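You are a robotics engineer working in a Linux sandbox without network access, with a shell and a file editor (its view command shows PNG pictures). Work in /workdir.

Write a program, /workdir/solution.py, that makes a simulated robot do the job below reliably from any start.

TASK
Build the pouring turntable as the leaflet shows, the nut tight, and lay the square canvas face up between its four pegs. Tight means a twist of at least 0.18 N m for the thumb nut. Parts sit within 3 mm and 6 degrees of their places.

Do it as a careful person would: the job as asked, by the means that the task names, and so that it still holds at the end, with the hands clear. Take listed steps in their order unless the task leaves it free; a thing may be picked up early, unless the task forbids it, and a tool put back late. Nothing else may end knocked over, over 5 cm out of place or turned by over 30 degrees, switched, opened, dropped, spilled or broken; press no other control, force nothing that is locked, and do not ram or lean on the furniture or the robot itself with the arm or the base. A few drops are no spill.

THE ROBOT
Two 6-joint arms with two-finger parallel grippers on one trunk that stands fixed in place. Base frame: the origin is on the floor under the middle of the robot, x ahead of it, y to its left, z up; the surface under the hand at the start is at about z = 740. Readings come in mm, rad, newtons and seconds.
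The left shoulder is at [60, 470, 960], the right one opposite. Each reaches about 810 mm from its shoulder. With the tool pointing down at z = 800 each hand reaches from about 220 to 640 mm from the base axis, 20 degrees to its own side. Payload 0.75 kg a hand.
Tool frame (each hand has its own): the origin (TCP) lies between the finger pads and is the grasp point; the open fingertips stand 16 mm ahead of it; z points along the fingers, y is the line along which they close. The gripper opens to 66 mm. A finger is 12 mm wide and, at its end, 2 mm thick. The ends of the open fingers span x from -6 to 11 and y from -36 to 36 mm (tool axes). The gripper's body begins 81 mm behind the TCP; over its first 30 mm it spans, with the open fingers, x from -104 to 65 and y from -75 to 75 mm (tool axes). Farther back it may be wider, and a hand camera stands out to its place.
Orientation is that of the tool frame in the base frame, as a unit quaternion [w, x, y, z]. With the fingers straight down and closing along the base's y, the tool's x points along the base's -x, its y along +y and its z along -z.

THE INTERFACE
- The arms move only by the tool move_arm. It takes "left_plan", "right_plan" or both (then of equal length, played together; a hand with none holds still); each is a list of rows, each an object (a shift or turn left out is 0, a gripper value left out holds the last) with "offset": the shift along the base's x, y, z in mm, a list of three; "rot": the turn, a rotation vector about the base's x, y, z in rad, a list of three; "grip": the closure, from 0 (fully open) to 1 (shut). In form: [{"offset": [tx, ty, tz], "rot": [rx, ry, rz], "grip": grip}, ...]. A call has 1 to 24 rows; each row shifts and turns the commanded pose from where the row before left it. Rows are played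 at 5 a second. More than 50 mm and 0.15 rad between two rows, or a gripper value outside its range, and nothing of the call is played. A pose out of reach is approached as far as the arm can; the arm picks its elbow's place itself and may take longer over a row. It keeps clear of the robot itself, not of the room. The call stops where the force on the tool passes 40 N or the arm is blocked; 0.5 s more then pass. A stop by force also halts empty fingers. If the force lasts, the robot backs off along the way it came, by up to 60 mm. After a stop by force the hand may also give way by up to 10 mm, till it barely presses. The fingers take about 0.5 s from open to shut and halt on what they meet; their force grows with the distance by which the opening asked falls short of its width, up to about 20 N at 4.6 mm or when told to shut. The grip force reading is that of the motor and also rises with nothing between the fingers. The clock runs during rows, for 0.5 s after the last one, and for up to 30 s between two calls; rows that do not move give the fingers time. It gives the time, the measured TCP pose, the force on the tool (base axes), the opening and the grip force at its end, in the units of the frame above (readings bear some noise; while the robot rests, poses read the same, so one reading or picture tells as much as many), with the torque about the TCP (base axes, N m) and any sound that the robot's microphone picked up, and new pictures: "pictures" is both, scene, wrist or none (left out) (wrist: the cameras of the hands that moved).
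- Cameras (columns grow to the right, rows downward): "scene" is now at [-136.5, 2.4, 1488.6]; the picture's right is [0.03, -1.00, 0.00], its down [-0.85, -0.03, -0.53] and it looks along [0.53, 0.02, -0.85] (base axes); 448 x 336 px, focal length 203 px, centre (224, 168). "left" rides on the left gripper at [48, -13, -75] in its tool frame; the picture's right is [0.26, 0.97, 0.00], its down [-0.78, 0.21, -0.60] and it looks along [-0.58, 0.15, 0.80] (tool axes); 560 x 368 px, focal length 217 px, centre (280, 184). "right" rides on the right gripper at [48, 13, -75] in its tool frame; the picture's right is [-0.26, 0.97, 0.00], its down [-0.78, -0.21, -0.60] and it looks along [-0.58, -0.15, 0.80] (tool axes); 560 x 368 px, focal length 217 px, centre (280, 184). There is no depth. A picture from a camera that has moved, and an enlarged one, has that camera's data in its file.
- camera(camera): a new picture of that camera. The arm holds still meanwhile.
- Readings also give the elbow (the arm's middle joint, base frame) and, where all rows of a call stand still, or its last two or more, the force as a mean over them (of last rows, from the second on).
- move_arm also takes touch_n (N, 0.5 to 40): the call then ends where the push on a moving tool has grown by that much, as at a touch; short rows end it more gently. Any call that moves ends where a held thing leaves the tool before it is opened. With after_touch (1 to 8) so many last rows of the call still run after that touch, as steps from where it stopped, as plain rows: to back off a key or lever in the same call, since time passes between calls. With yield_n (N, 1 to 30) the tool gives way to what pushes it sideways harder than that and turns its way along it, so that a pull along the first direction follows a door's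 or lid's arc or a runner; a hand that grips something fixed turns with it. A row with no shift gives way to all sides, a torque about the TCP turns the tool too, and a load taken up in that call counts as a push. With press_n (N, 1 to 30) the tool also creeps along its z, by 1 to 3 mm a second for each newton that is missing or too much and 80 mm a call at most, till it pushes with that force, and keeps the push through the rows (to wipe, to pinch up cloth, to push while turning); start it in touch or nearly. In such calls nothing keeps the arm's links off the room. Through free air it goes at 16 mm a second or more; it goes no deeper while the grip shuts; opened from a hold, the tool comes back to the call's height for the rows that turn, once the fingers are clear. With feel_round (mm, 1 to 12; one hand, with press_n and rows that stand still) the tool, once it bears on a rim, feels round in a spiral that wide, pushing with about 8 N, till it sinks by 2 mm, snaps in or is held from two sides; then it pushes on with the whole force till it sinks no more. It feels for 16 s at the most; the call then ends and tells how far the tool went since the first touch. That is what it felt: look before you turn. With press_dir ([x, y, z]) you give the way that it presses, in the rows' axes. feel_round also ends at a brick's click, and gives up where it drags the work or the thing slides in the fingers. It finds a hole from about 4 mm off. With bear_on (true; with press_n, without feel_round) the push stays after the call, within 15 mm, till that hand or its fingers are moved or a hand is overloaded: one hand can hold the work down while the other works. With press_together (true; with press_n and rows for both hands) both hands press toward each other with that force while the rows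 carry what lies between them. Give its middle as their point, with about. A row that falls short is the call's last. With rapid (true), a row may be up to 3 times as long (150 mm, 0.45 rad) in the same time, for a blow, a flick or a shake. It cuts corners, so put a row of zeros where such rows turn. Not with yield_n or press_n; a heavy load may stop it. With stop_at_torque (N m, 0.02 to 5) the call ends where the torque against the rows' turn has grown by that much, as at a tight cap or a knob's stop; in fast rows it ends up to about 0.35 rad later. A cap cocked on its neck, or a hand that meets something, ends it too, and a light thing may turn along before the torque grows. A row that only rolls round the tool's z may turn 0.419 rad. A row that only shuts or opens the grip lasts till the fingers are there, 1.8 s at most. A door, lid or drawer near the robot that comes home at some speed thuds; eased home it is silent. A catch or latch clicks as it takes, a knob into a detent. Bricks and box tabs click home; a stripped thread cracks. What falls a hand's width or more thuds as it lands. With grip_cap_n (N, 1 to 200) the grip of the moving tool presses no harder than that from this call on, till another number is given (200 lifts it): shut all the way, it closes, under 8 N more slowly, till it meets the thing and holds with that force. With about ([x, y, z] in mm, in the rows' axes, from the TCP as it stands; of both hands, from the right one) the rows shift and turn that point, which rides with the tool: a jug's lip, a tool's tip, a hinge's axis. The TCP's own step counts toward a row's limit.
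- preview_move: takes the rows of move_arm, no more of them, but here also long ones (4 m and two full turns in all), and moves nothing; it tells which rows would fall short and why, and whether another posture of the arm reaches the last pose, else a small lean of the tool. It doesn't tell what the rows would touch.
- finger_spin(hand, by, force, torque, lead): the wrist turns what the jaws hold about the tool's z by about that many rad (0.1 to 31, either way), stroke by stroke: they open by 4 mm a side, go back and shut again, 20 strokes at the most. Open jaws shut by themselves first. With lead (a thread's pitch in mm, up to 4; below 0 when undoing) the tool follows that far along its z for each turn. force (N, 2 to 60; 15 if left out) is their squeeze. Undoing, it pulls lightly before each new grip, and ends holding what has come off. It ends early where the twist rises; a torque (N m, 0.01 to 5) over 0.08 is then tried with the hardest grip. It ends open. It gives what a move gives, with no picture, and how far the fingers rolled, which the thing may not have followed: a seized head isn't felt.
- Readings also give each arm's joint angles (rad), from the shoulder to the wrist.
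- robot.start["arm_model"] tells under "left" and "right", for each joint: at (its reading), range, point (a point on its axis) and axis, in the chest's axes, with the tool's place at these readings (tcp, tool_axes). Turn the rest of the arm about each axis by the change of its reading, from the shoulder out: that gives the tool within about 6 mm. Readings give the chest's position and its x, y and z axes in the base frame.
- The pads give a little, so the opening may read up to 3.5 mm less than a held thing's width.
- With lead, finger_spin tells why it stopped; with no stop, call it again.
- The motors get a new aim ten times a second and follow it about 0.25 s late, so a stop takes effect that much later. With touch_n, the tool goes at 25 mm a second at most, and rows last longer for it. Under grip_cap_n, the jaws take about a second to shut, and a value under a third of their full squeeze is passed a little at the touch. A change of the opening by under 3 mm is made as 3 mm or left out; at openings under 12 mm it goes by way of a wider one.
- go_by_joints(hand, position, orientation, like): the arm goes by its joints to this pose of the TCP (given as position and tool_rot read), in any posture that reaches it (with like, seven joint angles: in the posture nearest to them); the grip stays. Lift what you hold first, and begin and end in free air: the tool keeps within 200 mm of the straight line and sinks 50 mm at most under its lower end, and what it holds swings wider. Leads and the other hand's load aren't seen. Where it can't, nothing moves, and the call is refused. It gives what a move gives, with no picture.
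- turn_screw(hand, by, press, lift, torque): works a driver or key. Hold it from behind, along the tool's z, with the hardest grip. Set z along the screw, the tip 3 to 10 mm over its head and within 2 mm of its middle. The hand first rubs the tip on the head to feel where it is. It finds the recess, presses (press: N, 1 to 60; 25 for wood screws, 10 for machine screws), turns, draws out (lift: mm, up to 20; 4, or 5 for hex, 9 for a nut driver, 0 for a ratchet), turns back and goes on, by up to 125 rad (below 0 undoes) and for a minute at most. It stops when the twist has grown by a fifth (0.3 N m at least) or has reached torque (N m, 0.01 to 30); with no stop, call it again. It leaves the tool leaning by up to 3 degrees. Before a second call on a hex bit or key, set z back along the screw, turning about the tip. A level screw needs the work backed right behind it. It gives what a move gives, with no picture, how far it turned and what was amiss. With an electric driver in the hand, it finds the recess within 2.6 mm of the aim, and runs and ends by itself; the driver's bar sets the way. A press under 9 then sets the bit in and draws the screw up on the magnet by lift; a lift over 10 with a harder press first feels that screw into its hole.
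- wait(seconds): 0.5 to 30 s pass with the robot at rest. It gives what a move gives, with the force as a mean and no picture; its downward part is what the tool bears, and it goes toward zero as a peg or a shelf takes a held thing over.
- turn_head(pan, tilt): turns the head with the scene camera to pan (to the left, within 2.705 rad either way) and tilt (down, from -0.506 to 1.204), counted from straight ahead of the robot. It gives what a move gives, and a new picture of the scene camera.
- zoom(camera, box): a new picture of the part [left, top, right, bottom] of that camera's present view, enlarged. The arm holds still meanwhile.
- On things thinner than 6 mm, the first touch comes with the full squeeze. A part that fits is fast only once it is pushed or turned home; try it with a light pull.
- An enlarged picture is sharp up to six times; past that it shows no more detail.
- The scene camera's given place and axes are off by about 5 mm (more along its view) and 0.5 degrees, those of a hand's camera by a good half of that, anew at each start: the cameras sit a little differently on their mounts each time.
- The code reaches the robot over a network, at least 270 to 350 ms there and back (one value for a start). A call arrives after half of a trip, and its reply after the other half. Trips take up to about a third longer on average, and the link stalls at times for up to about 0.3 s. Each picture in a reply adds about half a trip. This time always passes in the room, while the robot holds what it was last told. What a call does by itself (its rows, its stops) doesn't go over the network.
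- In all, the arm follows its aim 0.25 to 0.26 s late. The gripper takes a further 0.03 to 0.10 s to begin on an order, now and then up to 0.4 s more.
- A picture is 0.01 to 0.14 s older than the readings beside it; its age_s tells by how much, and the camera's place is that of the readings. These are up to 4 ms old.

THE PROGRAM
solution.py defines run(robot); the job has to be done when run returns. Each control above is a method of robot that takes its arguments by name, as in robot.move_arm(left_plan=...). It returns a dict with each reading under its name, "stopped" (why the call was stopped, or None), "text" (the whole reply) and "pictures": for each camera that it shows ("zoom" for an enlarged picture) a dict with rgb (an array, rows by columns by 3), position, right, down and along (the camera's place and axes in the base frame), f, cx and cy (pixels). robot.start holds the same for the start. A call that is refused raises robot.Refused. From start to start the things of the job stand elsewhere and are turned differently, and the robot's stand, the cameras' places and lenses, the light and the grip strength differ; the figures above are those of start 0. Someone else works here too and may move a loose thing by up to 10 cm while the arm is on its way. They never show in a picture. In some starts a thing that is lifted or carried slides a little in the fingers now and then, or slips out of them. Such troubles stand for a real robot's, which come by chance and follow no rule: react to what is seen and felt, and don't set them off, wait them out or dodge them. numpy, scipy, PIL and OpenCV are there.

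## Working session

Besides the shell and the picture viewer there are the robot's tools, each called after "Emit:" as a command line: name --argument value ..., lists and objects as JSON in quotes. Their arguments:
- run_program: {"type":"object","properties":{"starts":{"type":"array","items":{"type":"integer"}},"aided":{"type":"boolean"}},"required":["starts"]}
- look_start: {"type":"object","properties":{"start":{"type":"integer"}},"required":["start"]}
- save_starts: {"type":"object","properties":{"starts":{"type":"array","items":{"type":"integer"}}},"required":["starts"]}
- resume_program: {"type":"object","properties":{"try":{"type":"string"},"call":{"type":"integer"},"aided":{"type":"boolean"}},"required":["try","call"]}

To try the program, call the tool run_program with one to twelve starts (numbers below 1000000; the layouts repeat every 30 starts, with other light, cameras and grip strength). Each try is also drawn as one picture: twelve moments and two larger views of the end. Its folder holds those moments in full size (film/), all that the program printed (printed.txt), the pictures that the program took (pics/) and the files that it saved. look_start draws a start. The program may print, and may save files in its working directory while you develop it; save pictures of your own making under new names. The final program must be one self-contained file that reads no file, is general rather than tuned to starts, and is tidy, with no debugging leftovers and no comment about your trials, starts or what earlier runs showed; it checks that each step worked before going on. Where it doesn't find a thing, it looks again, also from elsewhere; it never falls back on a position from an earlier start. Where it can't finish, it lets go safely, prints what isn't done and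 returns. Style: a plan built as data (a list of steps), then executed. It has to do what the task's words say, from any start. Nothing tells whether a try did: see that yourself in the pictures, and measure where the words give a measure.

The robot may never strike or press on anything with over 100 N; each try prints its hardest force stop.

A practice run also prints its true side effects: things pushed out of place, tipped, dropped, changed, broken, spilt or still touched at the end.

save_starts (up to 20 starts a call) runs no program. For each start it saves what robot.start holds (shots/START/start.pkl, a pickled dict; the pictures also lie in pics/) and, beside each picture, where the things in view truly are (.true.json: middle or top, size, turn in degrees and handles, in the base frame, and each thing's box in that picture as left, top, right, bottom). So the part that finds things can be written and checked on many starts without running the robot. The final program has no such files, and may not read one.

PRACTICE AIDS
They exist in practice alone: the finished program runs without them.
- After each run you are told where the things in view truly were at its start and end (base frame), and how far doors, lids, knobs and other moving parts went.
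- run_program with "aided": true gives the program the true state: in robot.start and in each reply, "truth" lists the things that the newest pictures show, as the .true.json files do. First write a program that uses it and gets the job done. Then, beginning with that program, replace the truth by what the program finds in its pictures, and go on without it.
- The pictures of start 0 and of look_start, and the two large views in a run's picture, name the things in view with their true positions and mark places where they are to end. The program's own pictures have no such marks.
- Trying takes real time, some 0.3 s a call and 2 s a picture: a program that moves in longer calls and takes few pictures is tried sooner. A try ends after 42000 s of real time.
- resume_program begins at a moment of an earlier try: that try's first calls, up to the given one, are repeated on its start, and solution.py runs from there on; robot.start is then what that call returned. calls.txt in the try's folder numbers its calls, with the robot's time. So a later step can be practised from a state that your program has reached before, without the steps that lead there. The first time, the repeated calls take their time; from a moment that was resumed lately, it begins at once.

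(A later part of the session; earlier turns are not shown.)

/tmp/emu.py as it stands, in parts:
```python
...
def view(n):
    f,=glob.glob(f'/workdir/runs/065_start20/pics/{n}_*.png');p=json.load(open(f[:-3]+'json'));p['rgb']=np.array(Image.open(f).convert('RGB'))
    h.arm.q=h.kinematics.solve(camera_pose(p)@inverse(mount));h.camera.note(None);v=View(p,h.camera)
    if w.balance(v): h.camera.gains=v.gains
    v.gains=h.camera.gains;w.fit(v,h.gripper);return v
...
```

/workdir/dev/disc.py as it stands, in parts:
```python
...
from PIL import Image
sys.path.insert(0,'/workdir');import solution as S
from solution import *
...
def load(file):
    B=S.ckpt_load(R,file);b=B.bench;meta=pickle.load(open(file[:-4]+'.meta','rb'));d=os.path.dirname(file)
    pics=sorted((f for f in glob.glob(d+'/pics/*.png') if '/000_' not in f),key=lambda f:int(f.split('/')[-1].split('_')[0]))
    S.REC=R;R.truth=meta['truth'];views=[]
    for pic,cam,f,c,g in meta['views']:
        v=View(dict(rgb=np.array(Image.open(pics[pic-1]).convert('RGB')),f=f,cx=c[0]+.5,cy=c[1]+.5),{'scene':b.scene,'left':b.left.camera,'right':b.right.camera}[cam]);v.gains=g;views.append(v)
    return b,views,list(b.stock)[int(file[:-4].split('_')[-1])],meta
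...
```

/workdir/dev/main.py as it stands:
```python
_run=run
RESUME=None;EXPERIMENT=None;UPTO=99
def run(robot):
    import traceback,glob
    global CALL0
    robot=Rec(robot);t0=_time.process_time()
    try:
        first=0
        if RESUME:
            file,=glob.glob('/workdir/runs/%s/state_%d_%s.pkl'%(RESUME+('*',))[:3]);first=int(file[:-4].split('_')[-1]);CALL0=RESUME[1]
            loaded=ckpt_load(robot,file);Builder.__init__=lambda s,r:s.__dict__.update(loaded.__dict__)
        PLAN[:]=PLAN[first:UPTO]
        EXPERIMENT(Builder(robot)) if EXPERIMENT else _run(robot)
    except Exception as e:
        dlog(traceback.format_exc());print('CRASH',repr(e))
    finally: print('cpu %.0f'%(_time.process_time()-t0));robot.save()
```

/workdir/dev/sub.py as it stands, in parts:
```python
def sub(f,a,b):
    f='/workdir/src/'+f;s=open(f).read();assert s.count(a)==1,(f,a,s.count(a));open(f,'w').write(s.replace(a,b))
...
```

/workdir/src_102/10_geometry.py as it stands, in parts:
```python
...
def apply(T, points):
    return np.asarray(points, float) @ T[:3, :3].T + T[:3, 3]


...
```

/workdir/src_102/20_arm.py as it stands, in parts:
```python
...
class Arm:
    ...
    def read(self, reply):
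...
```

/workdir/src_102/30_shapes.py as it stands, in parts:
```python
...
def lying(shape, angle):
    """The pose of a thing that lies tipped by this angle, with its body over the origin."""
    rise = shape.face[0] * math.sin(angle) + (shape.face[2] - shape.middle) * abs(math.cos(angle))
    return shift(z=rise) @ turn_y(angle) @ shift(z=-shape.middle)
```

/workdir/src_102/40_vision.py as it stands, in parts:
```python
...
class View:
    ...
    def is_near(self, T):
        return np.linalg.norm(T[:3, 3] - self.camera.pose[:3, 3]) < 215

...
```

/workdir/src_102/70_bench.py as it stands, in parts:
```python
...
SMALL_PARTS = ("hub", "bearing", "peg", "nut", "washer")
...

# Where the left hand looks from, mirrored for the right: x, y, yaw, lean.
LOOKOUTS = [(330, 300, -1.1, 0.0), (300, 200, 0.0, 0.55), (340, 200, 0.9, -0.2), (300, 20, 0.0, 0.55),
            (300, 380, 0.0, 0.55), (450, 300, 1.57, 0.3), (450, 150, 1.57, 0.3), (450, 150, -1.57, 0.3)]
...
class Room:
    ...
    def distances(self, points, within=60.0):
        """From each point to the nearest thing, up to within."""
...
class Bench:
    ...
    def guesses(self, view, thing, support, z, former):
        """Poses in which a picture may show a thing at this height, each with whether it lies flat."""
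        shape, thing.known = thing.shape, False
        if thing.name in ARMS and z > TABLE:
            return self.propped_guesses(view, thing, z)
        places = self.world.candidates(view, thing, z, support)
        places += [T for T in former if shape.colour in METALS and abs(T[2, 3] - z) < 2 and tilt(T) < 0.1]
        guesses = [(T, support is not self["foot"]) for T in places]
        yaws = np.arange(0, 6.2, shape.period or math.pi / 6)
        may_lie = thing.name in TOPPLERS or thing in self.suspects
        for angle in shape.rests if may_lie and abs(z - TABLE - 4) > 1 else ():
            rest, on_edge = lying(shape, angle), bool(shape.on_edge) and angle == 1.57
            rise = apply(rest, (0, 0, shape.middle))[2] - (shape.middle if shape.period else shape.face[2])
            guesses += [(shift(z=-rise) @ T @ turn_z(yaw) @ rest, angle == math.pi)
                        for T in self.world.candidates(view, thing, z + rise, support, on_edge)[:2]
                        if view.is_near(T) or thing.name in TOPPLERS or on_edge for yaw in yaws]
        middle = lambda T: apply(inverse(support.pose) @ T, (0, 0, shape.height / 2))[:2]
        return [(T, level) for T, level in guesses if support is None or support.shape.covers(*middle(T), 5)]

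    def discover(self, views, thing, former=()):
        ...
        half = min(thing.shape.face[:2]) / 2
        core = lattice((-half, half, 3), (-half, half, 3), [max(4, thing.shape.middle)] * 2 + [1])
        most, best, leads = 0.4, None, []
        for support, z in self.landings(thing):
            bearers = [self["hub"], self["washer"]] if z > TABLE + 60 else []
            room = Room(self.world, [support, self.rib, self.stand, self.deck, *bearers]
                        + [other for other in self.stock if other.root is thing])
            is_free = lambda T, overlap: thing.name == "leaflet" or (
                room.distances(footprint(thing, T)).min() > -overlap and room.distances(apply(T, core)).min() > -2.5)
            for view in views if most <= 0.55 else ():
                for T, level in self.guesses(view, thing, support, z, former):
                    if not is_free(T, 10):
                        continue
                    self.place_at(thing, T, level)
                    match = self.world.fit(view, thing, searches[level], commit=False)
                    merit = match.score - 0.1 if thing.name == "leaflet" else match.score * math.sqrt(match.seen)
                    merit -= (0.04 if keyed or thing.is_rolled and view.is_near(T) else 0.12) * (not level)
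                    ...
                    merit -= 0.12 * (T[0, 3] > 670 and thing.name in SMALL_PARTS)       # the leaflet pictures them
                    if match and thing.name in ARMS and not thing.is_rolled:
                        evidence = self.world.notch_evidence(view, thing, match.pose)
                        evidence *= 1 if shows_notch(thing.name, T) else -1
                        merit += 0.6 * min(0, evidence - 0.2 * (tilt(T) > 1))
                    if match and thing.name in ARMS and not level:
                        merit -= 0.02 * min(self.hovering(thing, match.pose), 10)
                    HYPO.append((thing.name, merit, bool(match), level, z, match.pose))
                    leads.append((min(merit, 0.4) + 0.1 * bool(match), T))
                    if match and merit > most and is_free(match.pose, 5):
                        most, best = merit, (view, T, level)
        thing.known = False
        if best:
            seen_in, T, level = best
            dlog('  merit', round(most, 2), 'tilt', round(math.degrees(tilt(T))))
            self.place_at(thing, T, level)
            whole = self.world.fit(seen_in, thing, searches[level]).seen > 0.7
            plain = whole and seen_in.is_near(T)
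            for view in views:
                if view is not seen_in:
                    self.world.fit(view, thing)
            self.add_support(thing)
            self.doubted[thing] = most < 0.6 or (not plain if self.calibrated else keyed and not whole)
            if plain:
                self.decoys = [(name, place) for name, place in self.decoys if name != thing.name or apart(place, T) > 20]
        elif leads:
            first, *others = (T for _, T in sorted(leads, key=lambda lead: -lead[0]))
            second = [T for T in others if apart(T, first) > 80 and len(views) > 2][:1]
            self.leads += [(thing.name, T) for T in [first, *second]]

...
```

```bash
cd /workdir && cat > dev/merits.py <<'EOF'
import glob,re,collections,sys
import numpy as np
rows=collections.defaultdict(list)
for f in sorted(glob.glob('runs/*/log.txt')):
    run=int(f[5:8])
    if run<int(sys.argv[1]): continue
    L=open(f).read().split('\n');cam='scene';first=True
    for i,l in enumerate(L):
        m=re.match(r'#\d+ pic\d+ (\w+):',l)
        if m: cam='scene' if m[1]=='scene' else 'hand'
        if l.startswith('  front'): first=False
        m=re.match(r'  merit ([\d.]+) tilt (\d+)',l)
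        if m:
            n=next((x for x in L[i+1:i+5] if x.startswith('  discover')),'')
            d=re.match(r'  discover (hub|bearing|peg|nut|washer) \[([^\]]*)\] (\(([-\d.]+),([-\d.]+),([-\d.]+)\))?',n)
            if d:
                err=np.linalg.norm([float(d[k]) for k in (4,5,6)]) if d[3] else None
                rows[(d[1],cam,'tip' if 20<int(m[2])<160 else 'up')].append((float(m[1]),None if err is None else err<27))
for k in sorted(rows):
    out=[]
    for flag,name in ((True,'true'),(False,'FALSE'),(None,'?')):
        v=sorted(m for m,t in rows[k] if t is flag or (t is not None and flag is not None and bool(t)==flag))
        if v: out.append(f"{name} n={len(v)} low:{' '.join('%.2f'%x for x in v[:7])} med {np.median(v):.2f} max {v[-1]:.2f}")
    print(k,' | '.join(out))
EOF
python3 dev/merits.py 84
```

```text
('bearing', 'hand', 'tip') true n=2 low:0.41 0.43 med 0.42 max 0.43 | FALSE n=13 low:0.48 0.67 0.70 0.71 0.76 0.78 0.78 med 0.78 max 0.82 | ? n=7 low:0.40 0.47 0.48 0.58 0.65 0.66 0.78 med 0.58 max 0.78
('bearing', 'hand', 'up') true n=20 low:0.53 0.62 0.77 0.77 0.79 0.79 0.80 med 0.84 max 0.94 | FALSE n=1 low:0.60 med 0.60 max 0.60 | ? n=6 low:0.42 0.79 0.83 0.85 0.88 0.94 med 0.84 max 0.94
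('bearing', 'scene', 'up') true n=44 low:0.75 0.80 0.81 0.83 0.83 0.83 0.83 med 0.87 max 0.90 | FALSE n=2 low:0.45 0.48 med 0.46 max 0.48 | ? n=18 low:0.55 0.71 0.81 0.81 0.81 0.82 0.84 med 0.85 max 0.91
('hub', 'hand', 'tip') true n=11 low:0.47 0.49 0.50 0.50 0.52 0.53 0.54 med 0.53 max 0.63
('hub', 'hand', 'up') true n=41 low:0.64 0.66 0.68 0.69 0.69 0.70 0.70 med 0.74 max 0.84 | ? n=22 low:0.63 0.64 0.65 0.66 0.67 0.67 0.69 med 0.75 max 0.82
('hub', 'scene', 'tip') true n=7 low:0.55 0.57 0.59 0.60 0.60 0.61 0.61 med 0.60 max 0.61
('hub', 'scene', 'up') true n=44 low:0.53 0.56 0.56 0.61 0.63 0.67 0.71 med 0.80 max 0.87 | ? n=20 low:0.58 0.59 0.67 0.75 0.76 0.77 0.78 med 0.81 max 0.84
('nut', 'hand', 'tip') true n=3 low:0.50 0.52 0.77 med 0.52 max 0.77 | ? n=1 low:0.73 med 0.73 max 0.73
('nut', 'hand', 'up') true n=17 low:0.68 0.69 0.69 0.70 0.72 0.75 0.78 med 0.79 max 0.88 | ? n=4 low:0.78 0.78 0.83 0.89 med 0.80 max 0.89
('nut', 'scene', 'up') true n=49 low:0.49 0.53 0.58 0.59 0.65 0.67 0.68 med 0.74 max 0.83 | ? n=20 low:0.56 0.66 0.67 0.69 0.70 0.71 0.71 med 0.75 max 0.83
('peg', 'hand', 'tip') true n=2 low:0.63 0.65 med 0.64 max 0.65 | ? n=2 low:0.62 0.62 med 0.62 max 0.62
('peg', 'hand', 'up') true n=5 low:0.69 0.70 0.71 0.73 0.74 med 0.71 max 0.74 | ? n=14 low:0.73 0.73 0.73 0.73 0.74 0.74 0.75 med 0.75 max 0.77
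('peg', 'scene', 'tip') true n=2 low:0.42 0.61 med 0.52 max 0.61 | ? n=2 low:0.60 0.65 med 0.62 max 0.65
('peg', 'scene', 'up') true n=151 low:0.41 0.49 0.57 0.66 0.67 0.68 0.68 med 0.74 max 0.79 | ? n=78 low:0.68 0.69 0.69 0.69 0.69 0.70 0.70 med 0.74 max 0.78
('washer', 'hand', 'tip') true n=6 low:0.68 0.70 0.73 0.77 0.77 0.78 med 0.75 max 0.78
('washer', 'hand', 'up') true n=14 low:0.69 0.71 0.73 0.74 0.81 0.81 0.82 med 0.82 max 0.92 | FALSE n=1 low:0.45 med 0.45 max 0.45
('washer', 'scene', 'up') true n=50 low:0.68 0.69 0.69 0.71 0.71 0.71 0.71 med 0.74 max 0.79 | ? n=20 low:0.69 0.71 0.71 0.71 0.71 0.72 0.72 med 0.74 max 0.79
```

```bash
cd /workdir && grep -n "def is_near" -A4 src/40_vision.py; python3 - <<'EOF'
exec(open('/workdir/dev/sub.py').read())
sub('70_bench.py','''room.distances(apply(T, core)).min() > -2.5)''','''room.distances(apply(T, core)).min() > -2)''')
sub('70_bench.py','''                    leads.append((min(merit, 0.4) + 0.1 * bool(match), T))
                    if match and merit > most and is_free(match.pose, 5):
''','''                    leads.append((merit + 0.1 if match else min(merit, 0.4), T))
                    faint = thing.name in SMALL_PARTS and merit < SURE and not view.is_near(T)
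                    if match and merit > most and not faint and is_free(match.pose, 5):
''')
sub('70_bench.py','''self.doubted[thing] = most < 0.6 or''','''self.doubted[thing] = most < SURE or''')
sub('70_bench.py','''
# Where the left hand looks from''','''SURE = 0.6      # a fit that is poorer than this needs a closer look

# Where the left hand looks from''')
sub('70_bench.py','''            rest, on_edge = lying(shape, angle), bool(shape.on_edge) and angle == 1.57
''','''            rest, on_edge = lying(shape, angle), bool(shape.on_edge) and angle == 1.57
            if on_edge and support is self["canvas"]:       # its stitched edge looks like a ring's rim
                continue
''')
EOF
sed -n 1,14p src/70_bench.py; dev/build.sh "OVERLAY=False;UPTO=2"; ls runs/*/disc_*.pkl | wc -l; ls runs/09[4-6]*/disc_*_{7,8,9,10,11,12,13,14}.pkl | wc -l
```

```text
48:    def is_near(self, T):
49-        return np.linalg.norm(T[:3, 3] - self.camera.pose[:3, 3]) < 215
50-
51-    def colours(self, points):
52-        """The colours at points of the base frame, which must be in the picture."""
# ---------------------------------------------------------------- the bench

# The things in the order in which they are sought, each with what it is laid out on, and how high.
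STOCK = [("canvas", None, 40), ("foot", None, 0), ("leaflet", None, 0), ("blue arm", None, 0), ("pink arm", None, 0),
         ("peg block", None, 0), ("washer board", None, 0), ("hub", None, 0), ("bearing", None, 0),
         *[("peg", "peg block", 4)] * 4, ("nut", "washer board", 8), ("washer", "washer board", 16)]
TOPPLERS = ("hub", "peg")
SMALL_PARTS = ("hub", "bearing", "peg", "nut", "washer")
LANDINGS = ("washer board", "peg block", "foot", "pink arm", "blue arm", "canvas")      # what those may fall on
SURE = 0.6      # a fit that is poorer than this needs a closer look

# Where the left hand looks from, mirrored for the right: x, y, yaw, lean.
LOOKOUTS = [(330, 300, -1.1, 0.0), (300, 200, 0.0, 0.55), (340, 200, 0.9, -0.2), (300, 20, 0.0, 0.55),
            (300, 380, 0.0, 0.55), (450, 300, 1.57, 0.3), (450, 150, 1.57, 0.3), (450, 150, -1.57, 0.3)]
514
138ls: cannot access 'runs/09[4-6]*/disc_*_9.pkl': No such file or directory
ls: cannot access 'runs/09[4-6]*/disc_*_10.pkl': No such file or directory
ls: cannot access 'runs/09[4-6]*/disc_*_11.pkl': No such file or directory
ls: cannot access 'runs/09[4-6]*/disc_*_12.pkl': No such file or directory
```

```bash
cd /workdir && mkdir -p /tmp/old && cat src_102/*.py dev/rec.py dev/ckpt.py dev/main.py > /tmp/old/solution.py && sed "s#'/workdir'#'/tmp/old'#" dev/disc.py > /tmp/old/disc.py && G="runs/09[4-6]*/disc_*_7.pkl runs/09[4-6]*/disc_*_8.pkl runs/09[4-6]*/disc_*_13.pkl runs/09[4-6]*/disc_*_14.pkl" && export OMP_NUM_THREADS=1 OPENBLAS_NUM_THREADS=1 W=70 && (time python3 dev/disc.py $G > /tmp/new.txt) 2>&1 | grep real; (time python3 /tmp/old/disc.py $G > /tmp/old.txt) 2>&1 | grep real; wc -l /tmp/new.txt /tmp/old.txt; f(){ sed -E 's/ [0-9]+s / /; s/ \([0-9]+, [0-9]\):.*\|/ |/' $1; }; diff <(f /tmp/old.txt) <(f /tmp/new.txt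) | cut -c1-170
```

```text
real	4m9.211s
real	3m59.672s
  138 /tmp/new.txt
  138 /tmp/old.txt
  276 total
4c4
< 094_start14/disc_0117_7 s merit 0.6 tilt 90 D  hub [321. 124. 762.] (3.8,3.3,-0.5) | hub:[300, 102, 764] y148 t86
---
> 094_start14/disc_0117_7 s    hub None  | hub:[300, 102, 764] y148 t86
64c64
< 094_start20/disc_0076_8 l merit 0.41 tilt 90 D  bearing [521. 171. 813.] (133.7,24.9,58.1) | bearing:[390, 151, 756] y-88 t90
---
> 094_start20/disc_0076_8 l    bearing None  | bearing:[390, 151, 756] y-88 t90
104c104
< 094_start23/disc_0265_7 s merit 0.55 tilt 90 D  hub [328. -27. 762.] (2.0,-0.9,-0.2) | hub:[315, -3, 764] y24 t86
---
> 094_start23/disc_0265_7 s    hub None  | hub:[315, -3, 764] y24 t86
114c114
< 094_start24/disc_0129_7 l merit 0.53 tilt 90 D  hub [426. 177. 762.] (5.0,0.3,-0.2) | hub:[421, 151, 764] y-1 t86
---
> 094_start24/disc_0129_7 l    hub None  | hub:[421, 151, 764] y-1 t86
134c134
< 095_start20/disc_0020_8 l merit 0.41 tilt 90 D  bearing [521. 172. 814.] (133.4,25.8,59.5) | bearing:[390, 151, 756] y-88 t90
---
> 095_start20/disc_0020_8 l    bearing None  | bearing:[390, 151, 756] y-88 t90
```

```bash
cd /workdir && grep -n "def plan_view" -A42 src/80_plans.py
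```

```text
293:def plan_view(bench, hands, things, distance):
294-    """The hand, and its pose, whose camera sees these things best from that far."""
295-    middle = np.mean([apply(thing.pose, (0, 0, thing.shape.height)) for thing in things], 0)
296-    room, plans = Room(bench.world), []
297-    for hand, turn, lean in itertools.product(hands, ALL_ROUND[::2], (0, 0.3, -0.3, 0.6, -0.6)):
298-        T = turn @ turn_y(math.pi + lean) @ hand.camera.local
299-        T = pose(T[:3, :3], middle - distance * T[:3, :3] @ (0, -0.4, 0.92)) @ inverse(hand.camera.local)
300-        cost = strain(hand, room, hand.cloud(hand.OPEN), T, (-12, 12))
301-        if cost < BARELY:
302-            true_joints, hand.arm.q = hand.arm.q, hand.joints_for(T)
303-            seen = np.mean([bench.world.outline(hand.camera.wide, thing)[2] for thing in things])
304-            hand.arm.q = true_joints
305-            plans.append((cost + 0.5 * abs(lean) - 3 * seen, hand, T))
306-    if not plans:
307-        raise Trouble(f"the {things[0].name} cannot be looked at")
308-    return min(plans, key=lambda plan: plan[0])[1:]
309-
310-
311-def free_seats(bench, thing, near):
312-    """Places on the bare table for a thing, the roomiest and nearest first."""
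313-    room, turn = Room(bench.world, [thing]), turn_z(math.pi / 2 * bool(thing.shape.period))
314-    places = [shift(x, y, TABLE) @ turn for x in range(max(260, bench.front + 45), 540, 30) for y in range(-420, 421, 30)]
315-    spares = [min(*(room.distances(footprint(thing, shift(z=z) @ T)).min() for z in (0, 40)),
316-                  apart(T, bench["foot"].pose) - 110) for T in places]
317-    ranked = sorted((apart(T, near) - 5 * min(spare, 45), n) for n, (T, spare) in enumerate(zip(places, spares))
318-                    if spare > 15)
319-    return [Seat(None, places[n], drop=4 if thing.name == "washer" else 0.5, home=5 if thing.name == "washer" else 2,
320-                 turns=HALF_TURNS if thing.shape.period else ALL_ROUND) for _, n in ranked]
321-
322-
323-def awkwardness(bench, place):
324-    """How hard it would be to build on a foot that stands at this place."""
325-    left, right = (hand.reach_to(place) for hand in bench.hands)
326-    overhang = max(0, max(bench.front, 220) + 72 - place[0])
327-    return 6 * max(0, right - 560) + 3 * max(0, left - 620) + 20 * max(0, min(left, right) - 565) + 0.3 * overhang ** 2
328-
329-
330-def plan_shove(bench):
331-    """How to slide the foot by its hub to a better place: the hand, its hold and the way; None to leave it."""
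332-    foot, hub = bench["foot"], bench["hub"]
333-    room = Room(bench.world, [thing for thing in bench.stock if thing.root is foot])
334-    start, options = foot.pose[:3, 3], []
335-    pegs = [peg.pose for peg in bench.all("peg") if peg.parent is None]
```

Emit:
save_starts --starts '[1000,1001,1002,1003,1004,1005,1006,1007,1008,1009,1010,1011,1012,1013,1014,1015,1016,1017,1018,1019]'

```text
shots/1000: start.pkl, pics/000_scene.true.json, pics/000_right.true.json, pics/000_left.true.json
shots/1001: start.pkl, pics/000_scene.true.json, pics/000_right.true.json, pics/000_left.true.json
shots/1002: start.pkl, pics/000_scene.true.json, pics/000_right.true.json, pics/000_left.true.json
shots/1003: start.pkl, pics/000_scene.true.json, pics/000_right.true.json, pics/000_left.true.json
shots/1004: start.pkl, pics/000_scene.true.json, pics/000_right.true.json, pics/000_left.true.json
shots/1005: start.pkl, pics/000_scene.true.json, pics/000_right.true.json, pics/000_left.true.json
shots/1006: start.pkl, pics/000_scene.true.json, pics/000_right.true.json, pics/000_left.true.json
shots/1007: start.pkl, pics/000_scene.true.json, pics/000_right.true.json, pics/000_left.true.json
shots/1008: start.pkl, pics/000_scene.true.json, pics/000_right.true.json, pics/000_left.true.json
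shots/1009: start.pkl, pics/000_scene.true.json, pics/000_right.true.json, pics/000_left.true.json
shots/1010: start.pkl, pics/000_scene.true.json, pics/000_right.true.json, pics/000_left.true.json
shots/1011: start.pkl, pics/000_scene.true.json, pics/000_right.true.json, pics/000_left.true.json
shots/1012: start.pkl, pics/000_scene.true.json, pics/000_right.true.json, pics/000_left.true.json
shots/1013: start.pkl, pics/000_scene.true.json, pics/000_right.true.json, pics/000_left.true.json
shots/1014: start.pkl, pics/000_scene.true.json, pics/000_right.true.json, pics/000_left.true.json
shots/1015: start.pkl, pics/000_scene.true.json, pics/000_right.true.json, pics/000_left.true.json
shots/1016: start.pkl, pics/000_scene.true.json, pics/000_right.true.json, pics/000_left.true.json
shots/1017: start.pkl, pics/000_scene.true.json, pics/000_right.true.json, pics/000_left.true.json
shots/1018: start.pkl, pics/000_scene.true.json, pics/000_right.true.json, pics/000_left.true.json
shots/1019: start.pkl, pics/000_scene.true.json, pics/000_right.true.json, pics/000_left.true.json
```

Emit:
save_starts --starts '[1020,1021,1022,1023,1024,1025,1026,1027,1028,1029,1030,1031,1032,1033,1034,1035,1036,1037,1038,1039]'

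```text
shots/1020: start.pkl, pics/000_scene.true.json, pics/000_right.true.json, pics/000_left.true.json
shots/1021: start.pkl, pics/000_scene.true.json, pics/000_right.true.json, pics/000_left.true.json
shots/1022: start.pkl, pics/000_scene.true.json, pics/000_right.true.json, pics/000_left.true.json
shots/1023: start.pkl, pics/000_scene.true.json, pics/000_right.true.json, pics/000_left.true.json
shots/1024: start.pkl, pics/000_scene.true.json, pics/000_right.true.json, pics/000_left.true.json
shots/1025: start.pkl, pics/000_scene.true.json, pics/000_right.true.json, pics/000_left.true.json
shots/1026: start.pkl, pics/000_scene.true.json, pics/000_right.true.json, pics/000_left.true.json
shots/1027: start.pkl, pics/000_scene.true.json, pics/000_right.true.json, pics/000_left.true.json
shots/1028: start.pkl, pics/000_scene.true.json, pics/000_right.true.json, pics/000_left.true.json
shots/1029: start.pkl, pics/000_scene.true.json, pics/000_right.true.json, pics/000_left.true.json
shots/1030: start.pkl, pics/000_scene.true.json, pics/000_right.true.json, pics/000_left.true.json
shots/1031: start.pkl, pics/000_scene.true.json, pics/000_right.true.json, pics/000_left.true.json
shots/1032: start.pkl, pics/000_scene.true.json, pics/000_right.true.json, pics/000_left.true.json
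shots/1033: start.pkl, pics/000_scene.true.json, pics/000_right.true.json, pics/000_left.true.json
shots/1034: start.pkl, pics/000_scene.true.json, pics/000_right.true.json, pics/000_left.true.json
shots/1035: start.pkl, pics/000_scene.true.json, pics/000_right.true.json, pics/000_left.true.json
shots/1036: start.pkl, pics/000_scene.true.json, pics/000_right.true.json, pics/000_left.true.json
shots/1037: start.pkl, pics/000_scene.true.json, pics/000_right.true.json, pics/000_left.true.json
shots/1038: start.pkl, pics/000_scene.true.json, pics/000_right.true.json, pics/000_left.true.json
shots/1039: start.pkl, pics/000_scene.true.json, pics/000_right.true.json, pics/000_left.true.json
```

Emit:
save_starts --starts '[1054,1084,1114,1144,1040,1041,1042,1043,1044,1045,1046,1047,1048,1049,1050,1051,1052,1053,1055,1056]'

```text
shots/1054: start.pkl, pics/000_scene.true.json, pics/000_right.true.json, pics/000_left.true.json
shots/1084: start.pkl, pics/000_scene.true.json, pics/000_right.true.json, pics/000_left.true.json
shots/1114: start.pkl, pics/000_scene.true.json, pics/000_right.true.json, pics/000_left.true.json
shots/1144: start.pkl, pics/000_scene.true.json, pics/000_right.true.json, pics/000_left.true.json
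shots/1040: start.pkl, pics/000_scene.true.json, pics/000_right.true.json, pics/000_left.true.json
shots/1041: start.pkl, pics/000_scene.true.json, pics/000_right.true.json, pics/000_left.true.json
shots/1042: start.pkl, pics/000_scene.true.json, pics/000_right.true.json, pics/000_left.true.json
shots/1043: start.pkl, pics/000_scene.true.json, pics/000_right.true.json, pics/000_left.true.json
shots/1044: start.pkl, pics/000_scene.true.json, pics/000_right.true.json, pics/000_left.true.json
shots/1045: start.pkl, pics/000_scene.true.json, pics/000_right.true.json, pics/000_left.true.json
shots/1046: start.pkl, pics/000_scene.true.json, pics/000_right.true.json, pics/000_left.true.json
shots/1047: start.pkl, pics/000_scene.true.json, pics/000_right.true.json, pics/000_left.true.json
shots/1048: start.pkl, pics/000_scene.true.json, pics/000_right.true.json, pics/000_left.true.json
shots/1049: start.pkl, pics/000_scene.true.json, pics/000_right.true.json, pics/000_left.true.json
shots/1050: start.pkl, pics/000_scene.true.json, pics/000_right.true.json, pics/000_left.true.json
shots/1051: start.pkl, pics/000_scene.true.json, pics/000_right.true.json, pics/000_left.true.json
shots/1052: start.pkl, pics/000_scene.true.json, pics/000_right.true.json, pics/000_left.true.json
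shots/1053: start.pkl, pics/000_scene.true.json, pics/000_right.true.json, pics/000_left.true.json
shots/1055: start.pkl, pics/000_scene.true.json, pics/000_right.true.json, pics/000_left.true.json
shots/1056: start.pkl, pics/000_scene.true.json, pics/000_right.true.json, pics/000_left.true.json
```

```bash
cd /workdir && python3 - <<'EOF'
import json,glob
rows=[]
for s in list(range(1000,1057))+[1084,1114,1144]:
    th={}
    pegs=[]
    for f in glob.glob(f'shots/{s}/pics/*.true.json'):
        j=json.load(open(f)); j=j.get('things',j) if isinstance(j,dict) else j
        for t in j:
            c=[round(x) for x in t['centre'][:2]]
            if t['name']=='canvas peg':
                if c not in pegs: pegs.append(c)
            else: th[t['name']]=c
    g=lambda n:th.get(n)
    rows.append((s,s%30,g('thrust bearing'),g('turntable hub'),g('spindle foot'),g('pink cross arm'),g('square blank canvas'),g('thumb nut'),pegs))
def show(title,key,n=5):
    print(title)
    for r in sorted(rows,key=key)[:n]: print('  ',r[:2],'bear',r[2],'hub',r[3],'foot',r[4],'pink',r[5],'canv',r[6],'nut',r[7],'peg',min(r[8],key=lambda p:p[1]) if r[8] else None)
show('bearing low x',lambda r:r[2][0] if r[2] else 999,6)
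print('unseen bearing',[r[:2] for r in rows if not r[2]])
show('hub low x',lambda r:r[3][0] if r[3] else 999,2)
show('bearing far',lambda r:-r[2][0] if r[2] else 0,2)
show('hub far',lambda r:-r[3][0] if r[3] else 0,2)
show('nut far',lambda r:-r[7][0] if r[7] else 0,2)
show('foot far',lambda r:-r[4][0] if r[4] else 0,2)
show('canvas far',lambda r:-r[6][0] if r[6] else 0,2)
show('canvas near',lambda r:r[6][0] if r[6] else 999,2)
show('peg right',lambda r:min(p[1] for p in r[8]) if r[8] else 0,2)
EOF
```

```text
bearing low x
   (1054, 4) bear [209, 186] hub [427, 100] foot [299, 42] pink None canv [415, 252] nut [474, -170] peg [315, -346]
   (1084, 4) bear [209, 186] hub [427, 100] foot [299, 42] pink None canv [415, 253] nut [474, -170] peg [315, -346]
   (1114, 4) bear [209, 186] hub [427, 100] foot [299, 42] pink None canv [415, 253] nut [474, -170] peg [315, -346]
   (1144, 4) bear [209, 186] hub [427, 100] foot [299, 42] pink None canv [415, 252] nut [474, -170] peg [315, -346]
   (1025, 5) bear [236, 296] hub [216, 142] foot [354, 31] pink None canv [391, 306] nut [495, -159] peg [324, -275]
   (1055, 5) bear [236, 296] hub [216, 142] foot [354, 31] pink None canv [391, 306] nut [495, -159] peg [324, -275]
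unseen bearing [(1003, 13), (1012, 22), (1013, 23), (1018, 28), (1024, 4), (1033, 13), (1042, 22), (1043, 23), (1048, 28)]
hub low x
   (1025, 5) bear [236, 296] hub [216, 142] foot [354, 31] pink None canv [391, 306] nut [495, -159] peg [324, -275]
   (1055, 5) bear [236, 296] hub [216, 142] foot [354, 31] pink None canv [391, 306] nut [495, -159] peg [324, -275]
bearing far
   (1023, 3) bear [593, 180] hub [275, 92] foot [507, -1] pink [253, -190] canv [419, 258] nut [548, -204] peg [508, -278]
   (1053, 3) bear [593, 180] hub [275, 92] foot [507, -1] pink [253, -190] canv [419, 258] nut None peg [508, -278]
hub far
   (1013, 23) bear None hub [590, 167] foot [452, 27] pink [294, -153] canv [445, 304] nut None peg [473, -379]
   (1043, 23) bear None hub [590, 167] foot [452, 27] pink [294, -153] canv [445, 304] nut [560, -210] peg [473, -379]
nut far
   (1022, 2) bear [390, 299] hub [310, 244] foot [515, 95] pink [296, -191] canv [520, 286] nut [599, -123] peg [456, -376]
   (1011, 21) bear [340, 268] hub [322, 142] foot [524, 15] pink [332, -302] canv [555, 254] nut [594, -214] peg [390, -336]
foot far
   (1011, 21) bear [340, 268] hub [322, 142] foot [524, 15] pink [332, -302] canv [555, 254] nut [594, -214] peg [390, -336]
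   (1041, 21) bear [340, 268] hub [322, 142] foot [524, 15] pink [332, -302] canv [555, 255] nut [594, -214] peg [390, -336]
canvas far
   (1002, 12) bear [457, 222] hub [304, 372] foot [400, 47] pink [306, -162] canv [570, 248] nut [536, -126] peg [538, -274]
   (1032, 12) bear [457, 222] hub [304, 372] foot [400, 47] pink [306, -162] canv [570, 248] nut [536, -126] peg [538, -274]
canvas near
   (1019, 29) bear [270, 420] hub [261, 108] foot [424, 99] pink [223, -178] canv [277, 307] nut [438, -184] peg [469, -267]
   (1049, 29) bear [270, 420] hub [261, 108] foot [424, 99] pink [223, -178] canv [277, 307] nut [438, -184] peg [469, -267]
peg right
   (1003, 13) bear None hub [285, 133] foot [465, 104] pink [204, -212] canv [422, 315] nut [435, -151] peg [320, -403]
   (1017, 27) bear [247, 391] hub [239, 255] foot [394, 56] pink [206, -219] canv [389, 304] nut [439, -174] peg [330, -403]
```

```bash
cd /workdir && ls && cat dev/build.sh && cat dev/final.py && diff -r src src_102
```

```text
dev
final_065.py
final_068.py
final_097.py
final_102.py
listtruth.py
pics
runs
shots
solution.py
src
src_042
src_046
src_048
src_051
src_059
src_064
src_068
src_087
src_091
src_097
src_102
start0
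#!/bin/bash
# build.sh "extra python" [experiment file]
cd /workdir; cat src/*.py dev/rec.py dev/ckpt.py dev/main.py $2 > solution.py; echo "$1" >> solution.py; python3 -c "import solution" && python3 -m pyflakes solution.py 2>/dev/null | head
"""Writes solution.py without the development lines."""
import glob,re
text=''.join(open(f).read() for f in sorted(glob.glob('/workdir/src/*.py')))
lines=[l for l in text.split('\n') if not re.match(r'\s*(dlog\(|LOG\[-1\]|HYPO\.)',l)]
text='\n'.join(lines)
text=re.sub(r'\n+(# -{60,} )',r'\n\n\n\1',text).rstrip('\n')+'\n'
open('/workdir/solution.py','w').write(text)
diff -r src/70_bench.py src_102/70_bench.py
10d9
< SURE = 0.6      # a fit that is poorer than this needs a closer look
245,246d243
<             if on_edge and support is self["canvas"]:       # its stitched edge looks like a ring's rim
<                 continue
269c266
<                 room.distances(footprint(thing, T)).min() > -overlap and room.distances(apply(T, core)).min() > -2)
---
>                 room.distances(footprint(thing, T)).min() > -overlap and room.distances(apply(T, core)).min() > -2.5)
287,289c284,285
<                     leads.append((merit + 0.1 if match else min(merit, 0.4), T))
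<                     faint = thing.name in SMALL_PARTS and merit < SURE and not view.is_near(T)
<                     if match and merit > most and not faint and is_free(match.pose, 5):
---
>                     leads.append((min(merit, 0.4) + 0.1 * bool(match), T))
>                     if match and merit > most and is_free(match.pose, 5):
302c298
<             self.doubted[thing] = most < SURE or (not plain if self.calibrated else keyed and not whole)
---
>             self.doubted[thing] = most < 0.6 or (not plain if self.calibrated else keyed and not whole)
```

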